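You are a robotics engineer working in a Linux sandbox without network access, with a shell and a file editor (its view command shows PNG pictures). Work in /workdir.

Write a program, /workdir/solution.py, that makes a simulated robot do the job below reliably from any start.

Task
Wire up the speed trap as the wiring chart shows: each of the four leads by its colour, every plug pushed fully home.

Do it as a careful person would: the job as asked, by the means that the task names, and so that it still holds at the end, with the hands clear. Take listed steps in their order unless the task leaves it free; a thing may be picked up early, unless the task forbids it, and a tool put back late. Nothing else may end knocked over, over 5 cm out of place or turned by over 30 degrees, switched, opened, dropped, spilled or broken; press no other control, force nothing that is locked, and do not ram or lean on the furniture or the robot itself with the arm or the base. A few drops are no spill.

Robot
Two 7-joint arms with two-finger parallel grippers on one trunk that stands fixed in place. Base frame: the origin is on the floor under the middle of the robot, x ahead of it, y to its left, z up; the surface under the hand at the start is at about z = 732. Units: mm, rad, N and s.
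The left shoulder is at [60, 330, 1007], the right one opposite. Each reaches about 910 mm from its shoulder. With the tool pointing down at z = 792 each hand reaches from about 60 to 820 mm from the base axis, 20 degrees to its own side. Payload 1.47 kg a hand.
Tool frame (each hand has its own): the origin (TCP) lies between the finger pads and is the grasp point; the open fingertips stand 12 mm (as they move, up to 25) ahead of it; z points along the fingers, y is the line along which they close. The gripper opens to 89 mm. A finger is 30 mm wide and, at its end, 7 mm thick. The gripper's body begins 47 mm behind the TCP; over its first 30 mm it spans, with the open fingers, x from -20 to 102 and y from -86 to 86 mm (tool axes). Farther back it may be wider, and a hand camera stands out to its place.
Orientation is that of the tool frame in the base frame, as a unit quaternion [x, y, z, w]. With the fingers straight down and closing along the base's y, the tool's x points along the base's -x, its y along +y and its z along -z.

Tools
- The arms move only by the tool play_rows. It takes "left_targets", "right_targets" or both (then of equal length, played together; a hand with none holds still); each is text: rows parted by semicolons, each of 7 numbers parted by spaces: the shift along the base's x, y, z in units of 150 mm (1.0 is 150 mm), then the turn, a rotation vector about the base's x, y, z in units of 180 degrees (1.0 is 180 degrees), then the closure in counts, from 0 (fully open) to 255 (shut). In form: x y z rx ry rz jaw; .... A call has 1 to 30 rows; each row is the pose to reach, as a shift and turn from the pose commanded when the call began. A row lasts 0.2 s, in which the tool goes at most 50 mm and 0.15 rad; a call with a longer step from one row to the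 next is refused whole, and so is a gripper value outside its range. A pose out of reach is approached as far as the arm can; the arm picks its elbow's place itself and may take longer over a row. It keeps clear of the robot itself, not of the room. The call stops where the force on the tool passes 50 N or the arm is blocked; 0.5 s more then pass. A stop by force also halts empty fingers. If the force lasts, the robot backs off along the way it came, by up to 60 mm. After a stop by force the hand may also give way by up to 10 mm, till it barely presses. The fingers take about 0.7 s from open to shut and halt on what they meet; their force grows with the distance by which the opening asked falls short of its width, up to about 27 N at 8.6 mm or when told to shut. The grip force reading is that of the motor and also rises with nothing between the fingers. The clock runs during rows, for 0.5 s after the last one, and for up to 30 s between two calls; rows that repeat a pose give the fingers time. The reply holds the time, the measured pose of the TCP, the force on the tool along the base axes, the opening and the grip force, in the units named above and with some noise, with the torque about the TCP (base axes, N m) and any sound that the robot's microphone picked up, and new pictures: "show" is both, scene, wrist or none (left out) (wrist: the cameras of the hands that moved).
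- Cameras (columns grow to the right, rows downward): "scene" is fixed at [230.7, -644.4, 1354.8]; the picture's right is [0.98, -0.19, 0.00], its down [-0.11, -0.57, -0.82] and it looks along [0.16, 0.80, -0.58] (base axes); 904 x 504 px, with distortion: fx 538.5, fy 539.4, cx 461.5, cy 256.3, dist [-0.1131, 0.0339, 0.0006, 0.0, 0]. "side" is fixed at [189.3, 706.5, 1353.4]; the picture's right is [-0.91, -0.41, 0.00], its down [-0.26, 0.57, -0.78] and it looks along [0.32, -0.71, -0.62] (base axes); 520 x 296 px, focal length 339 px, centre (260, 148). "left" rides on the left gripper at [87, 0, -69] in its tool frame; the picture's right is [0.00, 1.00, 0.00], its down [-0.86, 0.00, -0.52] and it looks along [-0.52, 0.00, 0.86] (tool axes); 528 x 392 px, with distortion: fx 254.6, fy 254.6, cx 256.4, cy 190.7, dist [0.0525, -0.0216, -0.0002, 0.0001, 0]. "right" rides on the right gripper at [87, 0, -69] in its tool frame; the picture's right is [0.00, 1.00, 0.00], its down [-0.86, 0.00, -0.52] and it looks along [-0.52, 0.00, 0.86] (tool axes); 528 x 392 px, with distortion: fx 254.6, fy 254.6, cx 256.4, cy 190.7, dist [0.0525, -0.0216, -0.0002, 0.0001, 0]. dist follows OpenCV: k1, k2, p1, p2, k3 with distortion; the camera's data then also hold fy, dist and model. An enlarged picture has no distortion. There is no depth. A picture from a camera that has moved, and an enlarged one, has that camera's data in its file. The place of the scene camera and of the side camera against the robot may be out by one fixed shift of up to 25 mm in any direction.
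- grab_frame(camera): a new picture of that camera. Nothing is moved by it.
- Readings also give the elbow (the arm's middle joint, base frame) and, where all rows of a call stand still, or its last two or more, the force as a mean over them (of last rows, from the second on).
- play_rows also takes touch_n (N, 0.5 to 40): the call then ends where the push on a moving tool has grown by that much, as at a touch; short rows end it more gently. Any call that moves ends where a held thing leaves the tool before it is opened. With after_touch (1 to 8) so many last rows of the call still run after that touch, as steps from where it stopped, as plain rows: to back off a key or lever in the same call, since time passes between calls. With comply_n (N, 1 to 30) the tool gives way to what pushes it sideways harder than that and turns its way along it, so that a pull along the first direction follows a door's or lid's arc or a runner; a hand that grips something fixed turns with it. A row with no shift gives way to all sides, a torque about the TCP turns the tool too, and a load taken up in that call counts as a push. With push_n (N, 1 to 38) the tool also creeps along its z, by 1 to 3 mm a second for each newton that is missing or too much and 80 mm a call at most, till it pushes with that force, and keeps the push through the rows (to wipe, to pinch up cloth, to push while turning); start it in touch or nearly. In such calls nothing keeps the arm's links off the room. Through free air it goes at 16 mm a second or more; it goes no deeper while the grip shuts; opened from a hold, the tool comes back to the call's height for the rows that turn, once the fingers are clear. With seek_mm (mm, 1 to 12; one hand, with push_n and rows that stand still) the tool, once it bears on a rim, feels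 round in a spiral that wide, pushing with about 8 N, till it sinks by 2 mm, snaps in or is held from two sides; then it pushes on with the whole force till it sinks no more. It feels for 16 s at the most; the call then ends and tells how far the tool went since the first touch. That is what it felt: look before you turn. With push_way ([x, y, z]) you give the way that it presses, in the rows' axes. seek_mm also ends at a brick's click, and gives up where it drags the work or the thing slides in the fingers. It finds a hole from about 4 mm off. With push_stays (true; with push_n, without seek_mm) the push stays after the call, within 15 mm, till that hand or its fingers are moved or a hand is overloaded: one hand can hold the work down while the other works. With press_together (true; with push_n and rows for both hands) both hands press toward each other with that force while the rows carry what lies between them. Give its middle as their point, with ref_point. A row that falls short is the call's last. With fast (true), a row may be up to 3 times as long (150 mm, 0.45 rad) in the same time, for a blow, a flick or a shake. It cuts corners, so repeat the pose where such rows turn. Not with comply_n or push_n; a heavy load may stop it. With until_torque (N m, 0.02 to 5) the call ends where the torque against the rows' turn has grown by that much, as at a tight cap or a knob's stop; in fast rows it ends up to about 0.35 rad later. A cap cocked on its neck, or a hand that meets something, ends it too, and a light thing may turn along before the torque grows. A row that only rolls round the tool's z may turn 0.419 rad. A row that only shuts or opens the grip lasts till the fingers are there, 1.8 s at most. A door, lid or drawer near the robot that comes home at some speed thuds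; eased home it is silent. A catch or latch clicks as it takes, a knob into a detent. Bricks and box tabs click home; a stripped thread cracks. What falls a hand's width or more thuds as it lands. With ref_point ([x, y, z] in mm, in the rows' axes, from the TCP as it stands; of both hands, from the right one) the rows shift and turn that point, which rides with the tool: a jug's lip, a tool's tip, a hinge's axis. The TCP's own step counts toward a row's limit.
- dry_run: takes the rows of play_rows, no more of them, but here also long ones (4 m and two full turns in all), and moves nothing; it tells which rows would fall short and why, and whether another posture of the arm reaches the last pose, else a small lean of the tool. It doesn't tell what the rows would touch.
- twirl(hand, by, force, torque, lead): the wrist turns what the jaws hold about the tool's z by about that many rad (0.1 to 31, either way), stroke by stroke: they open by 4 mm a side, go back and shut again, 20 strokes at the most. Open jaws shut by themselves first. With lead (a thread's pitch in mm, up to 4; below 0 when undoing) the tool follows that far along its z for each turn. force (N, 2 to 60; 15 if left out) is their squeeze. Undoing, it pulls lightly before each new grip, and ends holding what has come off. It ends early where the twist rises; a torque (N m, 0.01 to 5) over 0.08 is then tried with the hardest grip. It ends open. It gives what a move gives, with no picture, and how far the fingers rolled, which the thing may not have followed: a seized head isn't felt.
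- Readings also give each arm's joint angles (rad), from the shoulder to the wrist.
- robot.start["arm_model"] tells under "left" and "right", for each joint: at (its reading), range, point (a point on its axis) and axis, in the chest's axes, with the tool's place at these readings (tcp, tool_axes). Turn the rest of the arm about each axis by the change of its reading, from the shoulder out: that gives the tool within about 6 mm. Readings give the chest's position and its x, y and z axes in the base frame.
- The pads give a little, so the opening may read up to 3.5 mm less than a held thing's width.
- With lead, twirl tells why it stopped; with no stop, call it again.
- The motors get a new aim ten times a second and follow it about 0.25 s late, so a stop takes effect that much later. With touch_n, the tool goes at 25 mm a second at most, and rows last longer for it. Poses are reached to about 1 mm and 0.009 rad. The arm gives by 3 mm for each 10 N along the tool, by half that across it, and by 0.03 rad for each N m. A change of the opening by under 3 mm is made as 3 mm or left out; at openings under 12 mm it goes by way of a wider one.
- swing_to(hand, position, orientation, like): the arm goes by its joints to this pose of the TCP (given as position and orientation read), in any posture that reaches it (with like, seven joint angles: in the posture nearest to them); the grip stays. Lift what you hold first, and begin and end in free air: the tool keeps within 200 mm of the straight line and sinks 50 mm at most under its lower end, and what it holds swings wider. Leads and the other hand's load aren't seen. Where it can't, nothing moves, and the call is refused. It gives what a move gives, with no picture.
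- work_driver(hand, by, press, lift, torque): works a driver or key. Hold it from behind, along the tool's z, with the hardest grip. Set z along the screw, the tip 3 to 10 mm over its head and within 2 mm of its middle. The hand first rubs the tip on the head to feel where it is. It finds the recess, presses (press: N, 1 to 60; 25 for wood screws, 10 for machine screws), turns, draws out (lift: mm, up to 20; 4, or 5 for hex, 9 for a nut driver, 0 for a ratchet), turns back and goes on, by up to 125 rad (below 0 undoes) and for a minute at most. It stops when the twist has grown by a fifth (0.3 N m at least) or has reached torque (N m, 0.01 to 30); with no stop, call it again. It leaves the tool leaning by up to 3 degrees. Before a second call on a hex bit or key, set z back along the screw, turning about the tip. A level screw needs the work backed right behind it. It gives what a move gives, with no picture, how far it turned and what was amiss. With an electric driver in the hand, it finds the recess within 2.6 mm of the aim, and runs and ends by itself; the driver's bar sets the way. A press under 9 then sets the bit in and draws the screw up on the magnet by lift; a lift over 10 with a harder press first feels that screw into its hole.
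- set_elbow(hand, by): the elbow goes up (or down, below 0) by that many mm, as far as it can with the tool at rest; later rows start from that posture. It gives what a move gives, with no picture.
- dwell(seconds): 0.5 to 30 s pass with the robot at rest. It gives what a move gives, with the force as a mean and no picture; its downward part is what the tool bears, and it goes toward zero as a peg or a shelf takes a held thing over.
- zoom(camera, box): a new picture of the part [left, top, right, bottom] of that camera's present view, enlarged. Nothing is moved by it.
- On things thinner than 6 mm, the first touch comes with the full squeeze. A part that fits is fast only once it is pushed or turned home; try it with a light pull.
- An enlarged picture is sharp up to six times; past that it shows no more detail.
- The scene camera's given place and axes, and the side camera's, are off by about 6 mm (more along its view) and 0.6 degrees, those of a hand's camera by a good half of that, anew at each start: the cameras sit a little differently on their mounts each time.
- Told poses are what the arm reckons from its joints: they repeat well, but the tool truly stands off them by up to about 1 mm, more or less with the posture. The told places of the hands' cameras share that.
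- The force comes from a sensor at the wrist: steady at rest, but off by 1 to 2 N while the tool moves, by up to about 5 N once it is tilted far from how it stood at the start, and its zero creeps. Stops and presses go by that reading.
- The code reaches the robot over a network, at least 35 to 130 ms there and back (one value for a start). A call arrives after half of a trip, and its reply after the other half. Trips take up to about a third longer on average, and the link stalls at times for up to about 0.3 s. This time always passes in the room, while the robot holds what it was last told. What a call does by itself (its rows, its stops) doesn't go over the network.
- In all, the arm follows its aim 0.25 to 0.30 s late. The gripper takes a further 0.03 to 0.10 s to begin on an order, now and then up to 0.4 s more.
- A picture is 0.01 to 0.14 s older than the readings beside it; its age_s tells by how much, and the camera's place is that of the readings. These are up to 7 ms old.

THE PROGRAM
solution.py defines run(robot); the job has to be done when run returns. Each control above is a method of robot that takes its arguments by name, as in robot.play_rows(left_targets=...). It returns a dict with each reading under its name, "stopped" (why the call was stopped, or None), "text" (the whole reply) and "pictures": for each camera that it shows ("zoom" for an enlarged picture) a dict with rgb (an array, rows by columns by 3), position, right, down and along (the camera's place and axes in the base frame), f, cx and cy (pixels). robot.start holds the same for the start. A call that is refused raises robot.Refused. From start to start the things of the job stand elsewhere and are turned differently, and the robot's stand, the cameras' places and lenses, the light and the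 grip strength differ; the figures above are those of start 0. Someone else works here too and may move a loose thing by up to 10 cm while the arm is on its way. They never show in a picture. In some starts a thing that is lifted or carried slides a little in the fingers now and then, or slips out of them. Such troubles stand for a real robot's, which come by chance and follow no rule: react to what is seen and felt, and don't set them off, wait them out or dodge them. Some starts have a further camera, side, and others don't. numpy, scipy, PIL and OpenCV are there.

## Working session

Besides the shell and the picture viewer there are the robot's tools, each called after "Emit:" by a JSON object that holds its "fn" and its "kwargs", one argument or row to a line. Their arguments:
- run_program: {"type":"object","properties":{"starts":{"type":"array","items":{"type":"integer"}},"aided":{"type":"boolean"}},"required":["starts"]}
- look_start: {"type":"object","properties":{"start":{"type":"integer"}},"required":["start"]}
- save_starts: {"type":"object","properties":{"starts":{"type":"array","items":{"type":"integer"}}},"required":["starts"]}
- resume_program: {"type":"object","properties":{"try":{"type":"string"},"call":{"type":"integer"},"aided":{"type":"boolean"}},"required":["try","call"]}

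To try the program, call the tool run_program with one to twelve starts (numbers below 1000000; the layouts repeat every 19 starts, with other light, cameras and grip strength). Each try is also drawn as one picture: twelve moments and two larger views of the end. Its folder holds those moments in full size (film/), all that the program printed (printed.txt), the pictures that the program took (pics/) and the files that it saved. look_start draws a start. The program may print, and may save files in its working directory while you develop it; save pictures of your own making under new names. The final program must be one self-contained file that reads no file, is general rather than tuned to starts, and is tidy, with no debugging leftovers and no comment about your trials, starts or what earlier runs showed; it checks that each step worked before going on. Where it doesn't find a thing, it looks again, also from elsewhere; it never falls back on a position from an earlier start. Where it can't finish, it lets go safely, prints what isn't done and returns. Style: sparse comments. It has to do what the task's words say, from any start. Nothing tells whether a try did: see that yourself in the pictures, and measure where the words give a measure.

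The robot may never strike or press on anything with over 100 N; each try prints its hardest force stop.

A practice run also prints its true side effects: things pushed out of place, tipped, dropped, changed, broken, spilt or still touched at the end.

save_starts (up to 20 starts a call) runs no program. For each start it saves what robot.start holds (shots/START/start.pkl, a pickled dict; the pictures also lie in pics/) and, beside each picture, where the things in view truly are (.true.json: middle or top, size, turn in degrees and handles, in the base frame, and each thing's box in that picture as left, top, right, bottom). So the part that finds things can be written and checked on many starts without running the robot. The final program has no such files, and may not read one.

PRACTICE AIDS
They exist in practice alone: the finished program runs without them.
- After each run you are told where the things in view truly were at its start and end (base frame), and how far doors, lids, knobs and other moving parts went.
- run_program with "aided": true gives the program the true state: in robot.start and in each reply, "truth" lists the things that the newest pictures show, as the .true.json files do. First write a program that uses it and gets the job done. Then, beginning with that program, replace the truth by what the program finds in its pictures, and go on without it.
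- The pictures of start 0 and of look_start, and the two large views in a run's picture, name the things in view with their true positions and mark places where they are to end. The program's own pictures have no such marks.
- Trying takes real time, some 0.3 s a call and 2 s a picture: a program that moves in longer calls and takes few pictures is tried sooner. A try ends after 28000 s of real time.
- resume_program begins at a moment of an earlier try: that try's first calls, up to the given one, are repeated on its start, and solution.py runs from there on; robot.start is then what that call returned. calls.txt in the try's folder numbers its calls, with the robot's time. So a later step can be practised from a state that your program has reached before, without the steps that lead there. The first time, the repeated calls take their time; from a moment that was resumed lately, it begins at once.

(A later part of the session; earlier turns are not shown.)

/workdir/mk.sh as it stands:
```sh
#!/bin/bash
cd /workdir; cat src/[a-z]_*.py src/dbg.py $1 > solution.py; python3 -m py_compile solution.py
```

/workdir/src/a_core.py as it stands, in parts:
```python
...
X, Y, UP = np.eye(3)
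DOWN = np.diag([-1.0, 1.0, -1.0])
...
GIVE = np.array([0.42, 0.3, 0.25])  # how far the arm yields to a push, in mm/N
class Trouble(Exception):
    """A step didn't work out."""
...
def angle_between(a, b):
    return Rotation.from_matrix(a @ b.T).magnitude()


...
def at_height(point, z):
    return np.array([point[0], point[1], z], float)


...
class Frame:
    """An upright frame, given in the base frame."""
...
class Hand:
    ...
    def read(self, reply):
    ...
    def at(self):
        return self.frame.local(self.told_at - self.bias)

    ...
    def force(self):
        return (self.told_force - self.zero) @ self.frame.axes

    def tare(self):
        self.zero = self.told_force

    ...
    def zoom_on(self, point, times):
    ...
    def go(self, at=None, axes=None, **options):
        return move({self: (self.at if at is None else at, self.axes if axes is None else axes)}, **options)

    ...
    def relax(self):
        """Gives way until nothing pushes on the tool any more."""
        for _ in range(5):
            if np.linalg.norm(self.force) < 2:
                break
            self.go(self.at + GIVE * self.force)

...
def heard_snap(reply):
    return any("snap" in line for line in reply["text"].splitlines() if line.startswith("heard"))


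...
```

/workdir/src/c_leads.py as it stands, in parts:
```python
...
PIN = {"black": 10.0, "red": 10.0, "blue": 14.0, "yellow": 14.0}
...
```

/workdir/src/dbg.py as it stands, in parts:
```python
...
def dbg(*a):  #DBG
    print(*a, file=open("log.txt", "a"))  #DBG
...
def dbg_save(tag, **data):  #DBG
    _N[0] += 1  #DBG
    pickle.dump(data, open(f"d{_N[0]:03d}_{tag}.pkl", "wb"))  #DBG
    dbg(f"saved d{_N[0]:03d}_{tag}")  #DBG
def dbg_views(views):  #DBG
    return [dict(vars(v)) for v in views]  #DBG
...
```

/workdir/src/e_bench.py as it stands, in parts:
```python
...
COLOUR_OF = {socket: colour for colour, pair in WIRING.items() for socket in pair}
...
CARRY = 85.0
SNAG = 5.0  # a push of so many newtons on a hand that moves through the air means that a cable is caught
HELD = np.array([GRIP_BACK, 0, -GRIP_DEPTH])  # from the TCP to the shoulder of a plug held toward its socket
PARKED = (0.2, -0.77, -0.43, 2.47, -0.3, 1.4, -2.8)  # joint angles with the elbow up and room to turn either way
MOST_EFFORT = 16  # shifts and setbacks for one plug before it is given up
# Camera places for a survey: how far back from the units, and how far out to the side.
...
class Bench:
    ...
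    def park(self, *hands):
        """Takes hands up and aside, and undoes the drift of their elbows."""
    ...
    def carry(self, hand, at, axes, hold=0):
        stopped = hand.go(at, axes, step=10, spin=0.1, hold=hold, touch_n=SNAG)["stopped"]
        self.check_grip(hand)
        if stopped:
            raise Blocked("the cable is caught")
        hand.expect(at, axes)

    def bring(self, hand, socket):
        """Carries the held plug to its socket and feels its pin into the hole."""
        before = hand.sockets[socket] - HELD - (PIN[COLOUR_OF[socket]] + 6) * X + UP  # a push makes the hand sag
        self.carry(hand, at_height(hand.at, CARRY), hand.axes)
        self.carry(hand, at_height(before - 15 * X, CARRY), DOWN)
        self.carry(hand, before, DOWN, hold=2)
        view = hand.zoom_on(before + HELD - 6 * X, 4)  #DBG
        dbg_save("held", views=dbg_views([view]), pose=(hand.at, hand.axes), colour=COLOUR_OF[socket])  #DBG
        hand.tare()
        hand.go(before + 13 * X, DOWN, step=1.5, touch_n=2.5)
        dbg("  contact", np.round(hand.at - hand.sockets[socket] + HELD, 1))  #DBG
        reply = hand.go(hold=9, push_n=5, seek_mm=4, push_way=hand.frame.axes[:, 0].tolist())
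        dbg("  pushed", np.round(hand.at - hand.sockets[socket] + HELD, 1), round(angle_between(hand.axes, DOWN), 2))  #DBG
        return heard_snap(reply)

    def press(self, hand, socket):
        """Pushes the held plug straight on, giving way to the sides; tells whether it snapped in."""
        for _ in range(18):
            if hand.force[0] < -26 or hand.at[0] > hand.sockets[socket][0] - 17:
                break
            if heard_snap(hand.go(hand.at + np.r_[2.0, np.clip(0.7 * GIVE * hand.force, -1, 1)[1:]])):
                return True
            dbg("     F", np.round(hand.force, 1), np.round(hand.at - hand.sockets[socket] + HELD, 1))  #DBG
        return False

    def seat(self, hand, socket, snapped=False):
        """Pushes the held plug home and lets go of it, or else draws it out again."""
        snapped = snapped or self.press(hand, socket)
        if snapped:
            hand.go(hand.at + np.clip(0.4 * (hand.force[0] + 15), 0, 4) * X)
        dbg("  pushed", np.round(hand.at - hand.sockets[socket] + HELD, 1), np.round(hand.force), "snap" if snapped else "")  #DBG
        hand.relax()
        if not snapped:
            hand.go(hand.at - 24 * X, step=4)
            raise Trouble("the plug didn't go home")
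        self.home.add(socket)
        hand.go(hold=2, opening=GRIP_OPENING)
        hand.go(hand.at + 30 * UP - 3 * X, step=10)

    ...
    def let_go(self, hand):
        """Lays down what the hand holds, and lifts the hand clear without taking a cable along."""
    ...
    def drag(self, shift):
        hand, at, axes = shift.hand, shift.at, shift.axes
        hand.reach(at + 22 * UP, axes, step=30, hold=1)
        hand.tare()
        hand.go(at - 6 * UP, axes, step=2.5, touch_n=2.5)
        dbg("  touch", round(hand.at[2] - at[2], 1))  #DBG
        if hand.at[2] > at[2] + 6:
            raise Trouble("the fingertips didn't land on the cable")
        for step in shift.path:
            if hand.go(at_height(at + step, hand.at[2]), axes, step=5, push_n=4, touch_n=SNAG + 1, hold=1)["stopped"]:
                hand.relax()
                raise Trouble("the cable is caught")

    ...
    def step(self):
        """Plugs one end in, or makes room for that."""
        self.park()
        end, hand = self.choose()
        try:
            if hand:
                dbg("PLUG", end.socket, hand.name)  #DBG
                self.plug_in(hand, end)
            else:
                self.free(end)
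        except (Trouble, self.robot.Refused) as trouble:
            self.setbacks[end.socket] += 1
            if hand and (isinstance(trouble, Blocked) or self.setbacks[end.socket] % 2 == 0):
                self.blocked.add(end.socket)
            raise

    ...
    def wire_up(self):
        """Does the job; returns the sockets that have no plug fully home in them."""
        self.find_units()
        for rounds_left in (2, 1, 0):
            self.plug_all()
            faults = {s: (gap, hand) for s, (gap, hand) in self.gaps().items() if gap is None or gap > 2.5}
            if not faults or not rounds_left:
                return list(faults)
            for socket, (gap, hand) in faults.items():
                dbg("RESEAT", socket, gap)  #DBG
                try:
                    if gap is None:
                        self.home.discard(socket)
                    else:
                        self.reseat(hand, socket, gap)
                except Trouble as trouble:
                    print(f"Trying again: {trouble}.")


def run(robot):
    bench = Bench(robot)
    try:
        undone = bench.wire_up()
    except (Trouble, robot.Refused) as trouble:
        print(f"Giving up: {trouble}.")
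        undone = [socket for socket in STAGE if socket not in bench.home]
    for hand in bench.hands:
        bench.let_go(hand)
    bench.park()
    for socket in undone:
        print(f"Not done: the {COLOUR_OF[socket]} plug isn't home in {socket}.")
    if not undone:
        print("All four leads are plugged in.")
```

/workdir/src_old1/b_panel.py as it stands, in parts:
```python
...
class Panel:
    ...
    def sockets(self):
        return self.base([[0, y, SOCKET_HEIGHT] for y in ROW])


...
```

```bash
cd /workdir && cat runs/019_start*/log.txt | grep -A2 "^  contact" | grep -E "contact|pushed" | paste - - | sed 's/  */ /g' | awk '{print}' | head -110
```

```text
 contact [-7.7 0.4 0.2]	 pushed [-3.5 0.2 0.7] 0.03
 contact [-8.2 0.1 0.3]	 pushed [-6.2 0.3 0.5] 0.05
 contact [-7.8 -0.1 0.2]	 pushed [-3.9 0.9 -1.3] 0.05
 contact [-7.5 0.5 -0.1]	 pushed [-4. 0.3 0.4] 0.02
 contact [-11.2 0.1 0.2]	 pushed [-4.4 -0.1 0.4] 0.02
 contact [-12.2 0.2 1.1]	 pushed [-4.9 -0. 0.9] 0.03
 contact [-11.8 0.5 -0. ]	 pushed [-4.6 1.1 0.7] 0.02
 contact [-10.3 0.6 -0.1]	 pushed [-4.5 1.4 1.2] 0.04
 contact [-9.8 -0.2 0.3]	 pushed [-7.1 -1. 1. ] 0.03
 contact [-8.6 -0.9 0.3]	 pushed [-4.9 -2.8 -0.3] 0.08
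 contact [-9.5 -0.6 0.6]	 pushed [-5. -0.8 0.8] 0.03
 contact [-7.7 -0.2 0.2]	 pushed [-3.6 -0.8 0.4] 0.02
 contact [-13. -0.9 1.4]	 pushed [-6.9 -1. 2.1] 0.01
 contact [-13.9 -0.3 0.5]	 pushed [-5.9 -0.7 0.3] 0.03
 contact [-12.2 -0.3 0.4]	 pushed [-5.2 -0.2 0.1] 0.02
 contact [-12.9 -0.5 0. ]	 pushed [-6.2 -0.3 -0.3] 0.01
 contact [-9.7 0.6 0.3]	 pushed [-7. 0.8 1.5] 0.03
 contact [-8.8 -0.8 -0.5]	 pushed [-3.6 -0.3 1.2] 0.09
 contact [-8.6 -0.8 -0.3]	 pushed [-4.2 -1.5 -0.4] 0.03
 contact [-9.3 0.8 0.2]	 pushed [-4.9 2.9 1. ] 0.06
 contact [-8. -0.3 -0. ]	 pushed [-5.1 -0.6 0.5] 0.03
 contact [-10.6 -0.2 0.4]	 pushed [-3.5 -0.6 -0.1] 0.02
 contact [-11.4 -0.3 0.2]	 pushed [-4.1 -0.4 -0.3] 0.02
 contact [-13.1 0.2 0.6]	 pushed [-5.8 0.5 0.2] 0.02
 contact [-12.6 0.7 0.4]	 pushed [-5.4 1. 0.4] 0.02
 contact [-8.2 0. 0.3]	 pushed [-4.6 -0.4 1. ] 0.04
 contact [-8.4 -0.1 0.3]	 pushed [-5.4 0.3 1.3] 0.05
 contact [-9.6 -0.2 0.2]	 pushed [-7.3 0.1 0.8] 0.01
 contact [-8.7 0.1 0. ]	 pushed [-5.2 0. -0.2] 0.05
 contact [-12.5 -0.4 0.8]	 pushed [-4.6 0.2 -0.4] 0.02
 contact [-11.8 -0.2 0.4]	 pushed [-5. -0.1 0.4] 0.01
 contact [-12.4 0. 0. ]	 pushed [-4.5 0. 0.5] 0.04
 contact [-13.1 0.2 0.5]	 pushed [-5.6 -0.5 0.2] 0.02
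 contact [-9.8 0.3 0.5]	 pushed [-4.9 0. 0.5] 0.04
 contact [-8.2 -0. 0.1]	 pushed [-4.1 0.4 0.3] 0.03
 contact [-8.6 0.2 0.1]	 pushed [-5. 0.3 0.4] 0.02
 contact [-9.5 0.1 -0.2]	 pushed [-6.2 -0.6 0.2] 0.02
 contact [-13.8 -0.2 0.6]	 pushed [-5.8 0.3 -0.3] 0.02
 contact [-12.2 0.3 0.1]	 pushed [-5. 0.2 -0.9] 0.01
 contact [-12.8 -0.2 0.1]	 pushed [-5.9 -0.2 -0.7] 0.01
 contact [-11.8 0.4 -0.1]	 pushed [-5. 0.3 -0.2] 0.02
 contact [-9.1 -0.8 0.5]	 pushed [-5.5 -1.8 1. ] 0.07
 contact [-9.2 0.1 0.3]	 pushed [-5.3 -0.1 1. ] 0.03
 contact [-9.3 0.1 0.2]	 pushed [-5.4 -0.9 2.4] 0.02
 contact [-8.3 0.1 0.7]	 pushed [-4.7 -0.7 0.8] 0.04
 contact [-11. -0.3 0. ]	 pushed [-6.8 0.3 0.1] 0.05
 contact [-10.6 0.3 0. ]	 pushed [-4.1 0.4 1.1] 0.05
 contact [-12.4 -0.1 0.8]	 pushed [-4.8 0.3 -0.5] 0.0
 contact [-13.1 -0.2 0.4]	 pushed [-6.6 -0.5 0.2] 0.01
 contact [-12.6 0.2 0.5]	 pushed [-5.3 -0.5 0.1] 0.02
 contact [-8.9 0.4 -0.1]	 pushed [-4.8 -0.1 0.8] 0.04
 contact [-8.8 0.5 0.4]	 pushed [-4.4 0.9 1.1] 0.03
 contact [-9.3 0.7 0.4]	 pushed [-5.1 2.3 0.4] 0.08
 contact [-7.8 -0.3 -0.3]	 pushed [-3.2 1.3 -0.1] 0.05
 contact [-12.7 0.1 0.2]	 pushed [-5.1 0.7 -0.1] 0.02
 contact [-12.6 0.3 0.6]	 pushed [-5.8 0.6 -0.3] 0.01
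 contact [-11.1 0.1 -0.2]	 pushed [-5. -0.6 0.6] 0.03
 contact [-12.3 0.5 0.9]	 pushed [-4.4 0.1 0.8] 0.03
 contact [-8.6 -0.4 -0.4]	 pushed [-4.3 -1.3 0.6] 0.06
 contact [-9.4 -0.1 -0.4]	 pushed [-6.4 -2.4 -0.1] 0.07
 contact [-8.3 0.1 -0.1]	 pushed [-4.7 -0.6 0.8] 0.04
 contact [-8.7 -0.1 -1.1]	 pushed [-5.1 0.1 -0.8] 0.02
 contact [-13. -0.1 -0.2]	 pushed [-6.3 -0.3 -0.4] 0.01
 contact [-11.7 -0. -0.6]	 pushed [-5. -0.1 -1.4] 0.01
 contact [-12.4 0.2 -0.2]	 pushed [-5.6 -0.4 0.1] 0.02
 contact [-13.5 -0.8 0.7]	 pushed [-5.6 -0.2 -0.6] 0.02
 contact [-9.9 0.3 -0.1]	 pushed [-6.9 0.1 0.6] 0.03
 contact [-8.4 0.8 -0.3]	 pushed [-4. 0.7 -0. ] 0.02
 contact [-7.9 0.3 -0.2]	 pushed [-6.6 2.1 0. ] 0.04
 contact [-7.8 1.5 -0.5]	 pushed [-3.7 2.1 0.3] 0.02
 contact [-10. -0.3 0.9]	 pushed [-1.5 1.1 0.1] 0.03
 contact [-12.5 0.2 1.2]	 pushed [-3.9 1.3 0.1] 0.04
 contact [-10.7 0.5 -0.4]	 pushed [-3.9 -0.5 -0.3] 0.02
 contact [-12.3 0.1 0.5]	 pushed [-8.6 0.6 0.4] 0.03
 contact [-9.2 -0.1 0.2]	 pushed [-4.2 -0.7 2.2] 0.07
 contact [-8.8 -0.1 0. ]	 pushed [-5.8 0.7 -0.1] 0.03
 contact [-7.9 -0.4 0.5]	 pushed [-4.3 1.2 0.8] 0.08
 contact [-8.5 -0.4 0.1]	 pushed [-3.3 0.8 2.7] 0.09
 contact [-7.4 -0.3 0.2]	 pushed [-4.1 -0.2 0.9] 0.03
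 contact [-8.3 0.3 0. ]	 pushed [-5.1 0.4 -0.1] 0.02
 contact [-11.7 -0.1 -0.1]	 pushed [-4.9 0.3 -0.6] 0.01
 contact [-12.8 -0.1 0.2]	 pushed [-5.3 -0.4 -0.3] 0.01
 contact [-12.6 -0.1 0.1]	 pushed [-5.3 0.1 -1. ] 0.01
 contact [-13.4 -0.2 0.4]	 pushed [-5.3 -0.1 -0.4] 0.02
 contact [-7.9 -0.1 0.2]	 pushed [-3.9 -0. 0.8] 0.03
 contact [-8.5 -0.2 0.3]	 pushed [-4.1 -0.5 0.4] 0.02
 contact [-9.3 0.3 -0.5]	 pushed [-5.3 0.7 -0.1] 0.02
 contact [-8.4 -0.4 -0.3]	 pushed [-5. -0.5 0.7] 0.03
 contact [-12.9 -0.3 0.3]	 pushed [-4.8 -0.1 -0.5] 0.02
 contact [-12.8 -0.3 0.5]	 pushed [-6.5 0.1 -0.2] 0.01
 contact [-12.8 -0.5 1. ]	 pushed [-5.1 0.3 0.4] 0.02
 contact [-12.6 0.3 -0.6]	 pushed [-6.4 -0.4 -1.3] 0.01
 contact [-9. -0. 0.6]	 pushed [-5.5 -0.8 1.3] 0.07
 contact [-7.8 0.2 0.3]	 pushed [-3.3 -0.6 1.7] 0.06
 contact [-7.5 -0. 0.2]	 pushed [-4.9 1.8 -2.9] 0.07
 contact [-9.4 0.2 0.5]	 pushed [-5.4 0.5 1.1] 0.02
 contact [-9.4 0.2 0.6]	 pushed [-7.4 -0.2 -1.8] 0.03
 contact [-13.3 -0.4 0.6]	 pushed [-5.5 0.6 -0.5] 0.01
 contact [-12.5 0.2 -0. ]	 pushed [-6.1 0.2 -0.4] 0.01
 contact [-11.1 -0.4 -0.2]	 pushed [-4.8 -0.3 0.7] 0.03
 contact [-13.1 0.5 0.6]	 pushed [-5.3 0.4 -0.6] 0.02
```

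```bash
cd /workdir && cat probe1.py | cut -c1-200; sed -n 66,76p runs/019_start33/log.txt | cut -c1-220; grep -n "seek_mm" runs/019_start33/calls.txt | head -4 | cut -c1-260
```

```text
import numpy as np
from scipy.spatial.transform import Rotation as R
PARKED = (0.2, -0.77, -0.43, 2.47, -0.3, 1.4, -2.8)
def run(robot):
    s=robot.start
    for h in ('left','right'):
        print(h,s[h+'_joint angles'],s[h+'_elbow'],s[h+'_position'])
        for dz in (0,40,-40):
            try:
                o=robot.swing_to(hand=h,position=list(np.array(s[h+'_position'])+[0,0,dz]),orientation=s[h+'_orientation'],like=list(PARKED)); print(dz,o[h+'_joint angles'],o[h+'_elbow']); break
            except robot.Refused as e: print(dz,e)
    try:
        o=robot.play_rows(left_targets='0.03 0 0 0 0 0 0;0.06 0 0 0 0 0 0',push_n=4,touch_n=5); print(o['stopped'],o['left_position'])
    except robot.Refused as e: print(e)
  touch 0.2 [ 0.9 -0.3 -0.2]
    l [-83.8  87.   25.7] off [-0.1  0.  -0.5] 0.0 w 20.1 0.1 F [0.10036805 0.39990781 0.5       ] j7 -1.068  t 95.7 
    l [-83.9  87.   25.2] off [-0.1  0.   0. ] 0.01 w 12.5 27.7 F [-0.19981587  0.20018396  0.3       ] j7 -1.052  t 97.2 
    l [-84.  87.  85.] off [-0.6 -0.3  0.5] 0.006 w 12.5 27.8 F [-0.09953984  0.50009181 -0.6       ] j7 -1.101  t 100.3 
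    l [-54.  157.9  85. ] off [ 0.4  0.8 -0.3] 0.008 w 12.5 27.6 F [-0.59990772  0.1005521  -0.7       ] j7 -2.993  t 104.5 
    l [-39.  157.9  56.5] off [ 0.  -0.4  0. ] 0.007 w 12.5 27.8 F [ 0.30027594  0.2997238  -0.3       ] j7 -3.021  t 106.8 
saved d004_held
    l [-26.  157.9  56.5] off [-6.2 -0.1 -0.8] 0.004 w 12.5 27.6 F [-0.59972368  0.30055201 -0.1       ] j7 -3.028 stopped in row 7 (left hand): the force on the tool changed by as much as was asked; the commanded pose n
  contact [-9.2 -0.1  0.2]
    l [-32.2 157.8  55.7] off [ 5.  -0.6  2. ] 0.065 w 12.5 28.1 F [-2.20027514 -0.29797536 -0.8       ] j7 -3.011 stopped in row 10 (left hand): it sank and bears again, or is held from two sides; the commanded pose is 
  pushed [-4.2 -0.7  2.2] 0.07
```

```bash
cd /workdir && sed -n 50,80p runs/019_start33/calls.txt | cut -c1-120; grep adjust runs/019_start33/log.txt | cut -c1-200
```

```text
50 74.2 s play_rows
51 74.3 s zoom
52 74.4 s zoom
53 76.0 s play_rows
54 76.0 s zoom
55 76.1 s zoom
56 86.0 s play_rows
57 86.1 s dry_run
58 88.9 s play_rows
59 89.0 s zoom
60 90.6 s play_rows
61 90.7 s zoom
62 92.3 s play_rows
63 94.8 s play_rows
64 95.7 s play_rows
65 97.2 s play_rows
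66 100.3 s play_rows
67 104.5 s play_rows
68 106.8 s play_rows
69 106.8 s zoom
70 108.8 s play_rows
71 117.6 s play_rows
72 118.4 s play_rows
73 119.2 s play_rows
74 120.1 s play_rows
75 120.9 s play_rows
76 121.7 s play_rows
77 122.5 s play_rows
78 123.3 s play_rows
79 124.2 s play_rows
80 124.9 s play_rows
adjust 36 [3 6 6 6 6 5 3 1] [ 0.5   1.16 -2.05 -0.78  0.4   0.07  2.74  1.8  -0.68  0.1 ] 0.06994263588779945
adjust 34 [1 1 4 5 5 6 6 3 3] [-5.06  0.22 -1.03 -0.3  -0.33 -0.26  3.76  0.43  0.27  0.12] 0.0922048153529281
adjust 36 [3 6 6 6 6 5 3 1] [ 0.51  1.24 -2.06 -0.77  0.4   0.08  0.01  0.01  0.06 -0.  ] 0.07410954172534776
adjust 32 [1 1 3 4 5 6 6 3 3] [-4.96  0.08 -0.95 -0.32 -0.37 -0.26  0.07  0.01 -0.15 -0.03] 0.07691808514827189
```

```bash
cd /workdir && cat src/a_core.py | grep -v "#DBG" > /tmp/core.py && cat > probe2.py <<'EOF'

def run(robot):
    class H(Hand):
        def __init__(self, robot, name):
            self.robot, self.name = robot, name
            self.jaw = 255
            self.frame = Frame()
            self.bias = np.zeros(3); self.zero = np.zeros(3)
            self.read(robot.start)
    h = H(robot, "left")
    before, axes = h.at.copy(), h.axes.copy()
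    for dy, dz in [(0,0),(0,1),(0,-1),(1,0),(-1,0),(2,0),(-2,0),(0,2),(0,-2),(3,0),(-3,0),(0,3),(0,0)]:
        b = before + [0, dy, dz]
        h.go(b, axes, hold=2)
        h.tare()
        h.go(b + 13 * X, axes, step=1.5, touch_n=2.5)
        line = [f"{(h.at - before)[0]:.1f}"]
        for _ in range(8):
            h.go(h.at + np.r_[2.0, np.clip(0.7 * GIVE * h.force, -1, 1)[1:]])
            line.append(f"{(h.at - before)[0]:.1f}:{h.force[0]:.0f}")
            if h.force[0] < -8.5:
                break
        print(dy, dz, " ".join(line), np.round(h.at - before, 1), np.round(h.force, 1))
        h.go(h.at - 16 * X, step=4)
EOF
cat /tmp/core.py probe2.py > solution.py
```

```text
(no output)
```

Emit:
{"fn": "resume_program", "kwargs": {
  "try": "019_start33",
  "call": 69
}}

```text
start 33: the program ran to its end; ended at 217 s after 97 calls; force stops 0; side effects: st black lead a is still touched; picture: runs/020_start33/film.png
truly, at the start (base frame, mm): yellow lead middle [238.0, 73.0, 735.0]; yellow plug middle [223.0, 300.0, 738.0], turned 10.0 degrees; yellow plug middle [253.0, -155.0, 738.0], turned 23.0 degrees; blue lead middle [336.0, 24.0, 735.0]; blue plug middle [301.0, 257.0, 738.0], turned 14.0 degrees; blue plug middle [372.0, -210.0, 738.0], turned 15.0 degrees; red lead middle [389.0, -73.0, 735.0]; red plug middle [335.0, 73.0, 738.0], turned -165.0 degrees; red plug middle [442.0, -219.0, 738.0], turned 118.0 degrees; black lead middle [406.0, 64.0, 735.0]; black plug middle [385.0, 218.0, 738.0], turned 161.0 degrees; black plug middle [427.0, -90.0, 738.0], turned 32.0 degrees; new coil middle [360.0, -400.0, 755.0], turned -82.0 degrees
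truly, at the end (base frame, mm): yellow lead middle [238.0, 73.0, 735.0]; yellow plug middle [223.0, 300.0, 738.0], turned 10.0 degrees; yellow plug middle [253.0, -155.0, 738.0], turned 23.0 degrees; blue lead middle [336.0, 24.0, 735.0]; blue plug middle [301.0, 257.0, 738.0], turned 14.0 degrees; blue plug middle [372.0, -210.0, 738.0], turned 15.0 degrees; red lead middle [389.0, -73.0, 735.0]; red plug middle [335.0, 73.0, 738.0], turned -165.0 degrees; red plug middle [442.0, -219.0, 738.0], turned 118.0 degrees; black lead middle [370.0, 181.0, 747.0]; black plug middle [438.0, 280.0, 771.0], turned 124.0 degrees; black plug middle [393.0, 33.0, 738.0], turned -163.0 degrees; new coil middle [360.0, -400.0, 755.0], turned -82.0 degrees; clamp nut middle [464.0, -620.0, 804.0], turned -90.0 degrees; scrap tray middle [500.0, -400.0, 746.0], turned -90.0 degrees; clamp bridge middle [510.0, -620.0, 802.0], turned -90.0 degrees
0 0 7.0 7.9:-3 9.0:-5 9.5:-8 11.2:-9 [11.2  0.1 -0.6] [-9.3  0.4  1.2]
0 1 7.5 7.9:-2 9.1:-4 10.7:-6 11.1:-8 11.8:-11 [11.8  0.2  0.4] [-11.2   0.9   3.5]
0 -1 7.2 7.5:-2 8.8:-4 9.6:-7 11.0:-8 11.4:-9 [11.4  0.3 -0.4] [-9.3  0.8  3.2]
1 0 7.4 8.2:-3 9.5:-5 10.1:-6 11.0:-8 12.1:-12 [12.1  0.2 -0.4] [-11.9  -0.2   3.7]
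-1 0 7.4 7.6:-3 8.6:-4 9.8:-5 11.0:-8 11.9:-11 [11.9  0.5 -0.5] [-11.2   0.6   3.8]
2 0 6.9 7.0:-4 8.9:-4 9.9:-6 11.2:-8 11.8:-11 [11.8  0.4 -0.3] [-10.8  -0.9   3.8]
-2 0 7.5 7.8:-4 9.1:-6 10.0:-8 11.5:-9 [11.5  0.3 -0.3] [-8.6  0.5  2.3]
0 2 7.3 7.9:-2 9.2:-4 10.1:-7 11.5:-8 12.0:-12 [12.   0.4  0.6] [-12.    0.2   1.4]
0 -2 7.7 7.8:-5 7.9:-8 8.1:-10 [ 8.1 -0.2 -1.6] [-10.    0.3   4.1]
3 0 7.4 7.5:-4 7.6:-7 8.7:-8 11.1:-8 12.0:-11 [12.   0.4 -0.2] [-10.7  -2.1   2.4]
-3 0 7.5 7.7:-3 7.8:-8 7.9:-10 [ 7.9 -2.4 -1.4] [-9.6  0.7  2.4]
0 3 7.5 7.8:-3 9.2:-3 10.2:-5 11.6:-8 12.1:-11 [12.1  0.2  0.9] [-10.9   0.2   1.7]
0 0 7.3 8.3:-3 9.5:-4 10.4:-7 11.7:-9 [11.7  0.4  1. ] [-8.7  0.6  3. ]
```

```bash
cd /workdir && cp -r src src_old4 && python3 - <<'EOF'
p='src/e_bench.py'
s=open(p).read()
old=s[s.index('    def bring(self, hand, socket):'):s.index('    def seat(self, hand, socket, snapped=False):')]
new='''    def bring(self, hand, socket):
        """Carries the held plug to its socket and feels its pin into the hole; tells whether it has snapped in."""
        rim = hand.sockets[socket] - HELD - PIN[COLOUR_OF[socket]] * X + UP  # a push makes the hand sag
        self.carry(hand, at_height(hand.at, CARRY), hand.axes)
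        self.carry(hand, at_height(rim - 21 * X, CARRY), DOWN)
        for y, z in PROBES:
            self.carry(hand, rim + [-6, y, z], DOWN, hold=2)
            view = hand.zoom_on(hand.at + HELD - 6 * X, 4)  #DBG
            dbg_save("held", views=dbg_views([view]), pose=(hand.at, hand.axes), colour=COLOUR_OF[socket])  #DBG
            hand.tare()
            hand.go(rim + [12, y, z], DOWN, step=1.5, touch_n=2.5)
            met = hand.at[0]
            dbg("  contact", np.round(hand.at - hand.sockets[socket] + HELD, 1))  #DBG
            snapped = self.press(hand, socket, 8.5)
            dbg("  pushed", np.round(hand.at - hand.sockets[socket] + HELD, 1), round(angle_between(hand.axes, DOWN), 2))  #DBG
            if snapped or hand.at[0] > met + 2:
                return snapped
            hand.relax()
            hand.go(hand.at - 8 * X, step=4)
        raise Trouble("the pin doesn't find the hole")

    def press(self, hand, socket, most):
        """Pushes the held plug straight on, up to that force, giving way sideways; tells whether it snapped in."""
        for _ in range(18):
            if hand.force[0] < -most or hand.at[0] > hand.sockets[socket][0] - 17:
                break
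            if heard_snap(hand.go(hand.at + np.r_[2.0, np.clip(0.7 * GIVE * hand.force, -1, 1)[1:]])):
                return True
            dbg("     F", np.round(hand.force, 1), np.round(hand.at - hand.sockets[socket] + HELD, 1))  #DBG
        return False

'''
s=s.replace(old,new)
s=s.replace("snapped = snapped or self.press(hand, socket)","snapped = snapped or self.press(hand, socket, 26)")
s=s.replace('''MOST_EFFORT = 16''','''PROBES = ((0, 0), (0, 3), (3, 0), (-3, 0), (0, -3), (3, 4), (-3, 4), (0, 6), (3, -3), (-3, -3))  # aside and up
MOST_EFFORT = 16''')
s=s.replace('''push_n=4, touch_n=SNAG + 1, hold=1)["stopped"]:''','''push_n=4, touch_n=2 * SNAG, hold=1)["stopped"]:''')
old=s[s.index('    for hand in bench.hands:\n        bench.let_go(hand)'):s.index('    for socket in undone:\n        print')]
new='''    try:
        for hand in bench.hands:
            bench.let_go(hand)
        bench.park()
    except robot.Refused as refusal:
        print(f"Not done: the hands aren't parked ({refusal}).")
'''
s=s.replace(old,new)
s=s.replace('''                except Trouble as trouble:
                    print(f"Trying again: {trouble}.")


def run''','''                except (Trouble, self.robot.Refused) as trouble:
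                    print(f"Trying again: {trouble}.")


def run''')
open(p,'w').write(s)
EOF
./mk.sh && diff src_old4/e_bench.py src/e_bench.py | head -90
```

```text
13a14
> PROBES = ((0, 0), (0, 3), (3, 0), (-3, 0), (0, -3), (3, 4), (-3, 4), (0, 6), (3, -3), (-3, -3))  # aside and up
222,223c223,224
<         """Carries the held plug to its socket and feels its pin into the hole."""
<         before = hand.sockets[socket] - HELD - (PIN[COLOUR_OF[socket]] + 6) * X + UP  # a push makes the hand sag
---
>         """Carries the held plug to its socket and feels its pin into the hole; tells whether it has snapped in."""
>         rim = hand.sockets[socket] - HELD - PIN[COLOUR_OF[socket]] * X + UP  # a push makes the hand sag
225,234c226,241
<         self.carry(hand, at_height(before - 15 * X, CARRY), DOWN)
<         self.carry(hand, before, DOWN, hold=2)
<         view = hand.zoom_on(before + HELD - 6 * X, 4)  #DBG
<         dbg_save("held", views=dbg_views([view]), pose=(hand.at, hand.axes), colour=COLOUR_OF[socket])  #DBG
<         hand.tare()
<         hand.go(before + 13 * X, DOWN, step=1.5, touch_n=2.5)
<         dbg("  contact", np.round(hand.at - hand.sockets[socket] + HELD, 1))  #DBG
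<         reply = hand.go(hold=9, push_n=5, seek_mm=4, push_way=hand.frame.axes[:, 0].tolist())
<         dbg("  pushed", np.round(hand.at - hand.sockets[socket] + HELD, 1), round(angle_between(hand.axes, DOWN), 2))  #DBG
<         return heard_snap(reply)
---
>         self.carry(hand, at_height(rim - 21 * X, CARRY), DOWN)
>         for y, z in PROBES:
>             self.carry(hand, rim + [-6, y, z], DOWN, hold=2)
>             view = hand.zoom_on(hand.at + HELD - 6 * X, 4)  #DBG
>             dbg_save("held", views=dbg_views([view]), pose=(hand.at, hand.axes), colour=COLOUR_OF[socket])  #DBG
>             hand.tare()
>             hand.go(rim + [12, y, z], DOWN, step=1.5, touch_n=2.5)
>             met = hand.at[0]
>             dbg("  contact", np.round(hand.at - hand.sockets[socket] + HELD, 1))  #DBG
>             snapped = self.press(hand, socket, 8.5)
>             dbg("  pushed", np.round(hand.at - hand.sockets[socket] + HELD, 1), round(angle_between(hand.axes, DOWN), 2))  #DBG
>             if snapped or hand.at[0] > met + 2:
>                 return snapped
>             hand.relax()
>             hand.go(hand.at - 8 * X, step=4)
>         raise Trouble("the pin doesn't find the hole")
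236,237c243,244
<     def press(self, hand, socket):
<         """Pushes the held plug straight on, giving way to the sides; tells whether it snapped in."""
---
>     def press(self, hand, socket, most):
>         """Pushes the held plug straight on, up to that force, giving way sideways; tells whether it snapped in."""
239c246
<             if hand.force[0] < -26 or hand.at[0] > hand.sockets[socket][0] - 17:
---
>             if hand.force[0] < -most or hand.at[0] > hand.sockets[socket][0] - 17:
248c255
<         snapped = snapped or self.press(hand, socket)
---
>         snapped = snapped or self.press(hand, socket, 26)
347c354
<             if hand.go(at_height(at + step, hand.at[2]), axes, step=5, push_n=4, touch_n=SNAG + 1, hold=1)["stopped"]:
---
>             if hand.go(at_height(at + step, hand.at[2]), axes, step=5, push_n=4, touch_n=2 * SNAG, hold=1)["stopped"]:
435c442
<                 except Trouble as trouble:
---
>                 except (Trouble, self.robot.Refused) as trouble:
446,448c453,458
<     for hand in bench.hands:
<         bench.let_go(hand)
<     bench.park()
---
>     try:
>         for hand in bench.hands:
>             bench.let_go(hand)
>         bench.park()
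>     except robot.Refused as refusal:
>         print(f"Not done: the hands aren't parked ({refusal}).")
```

```bash
python3 -c "
import random
random.seed(5)
print([random.randrange(20,50000)*19+l for l in (17,16,9,2,1,18,10,12,11,5,6,7)])"
```

```text
[776015, 318456, 924036, 446806, 860112, 921689, 812279, 660376, 36491, 580170, 310485, 808476]
```

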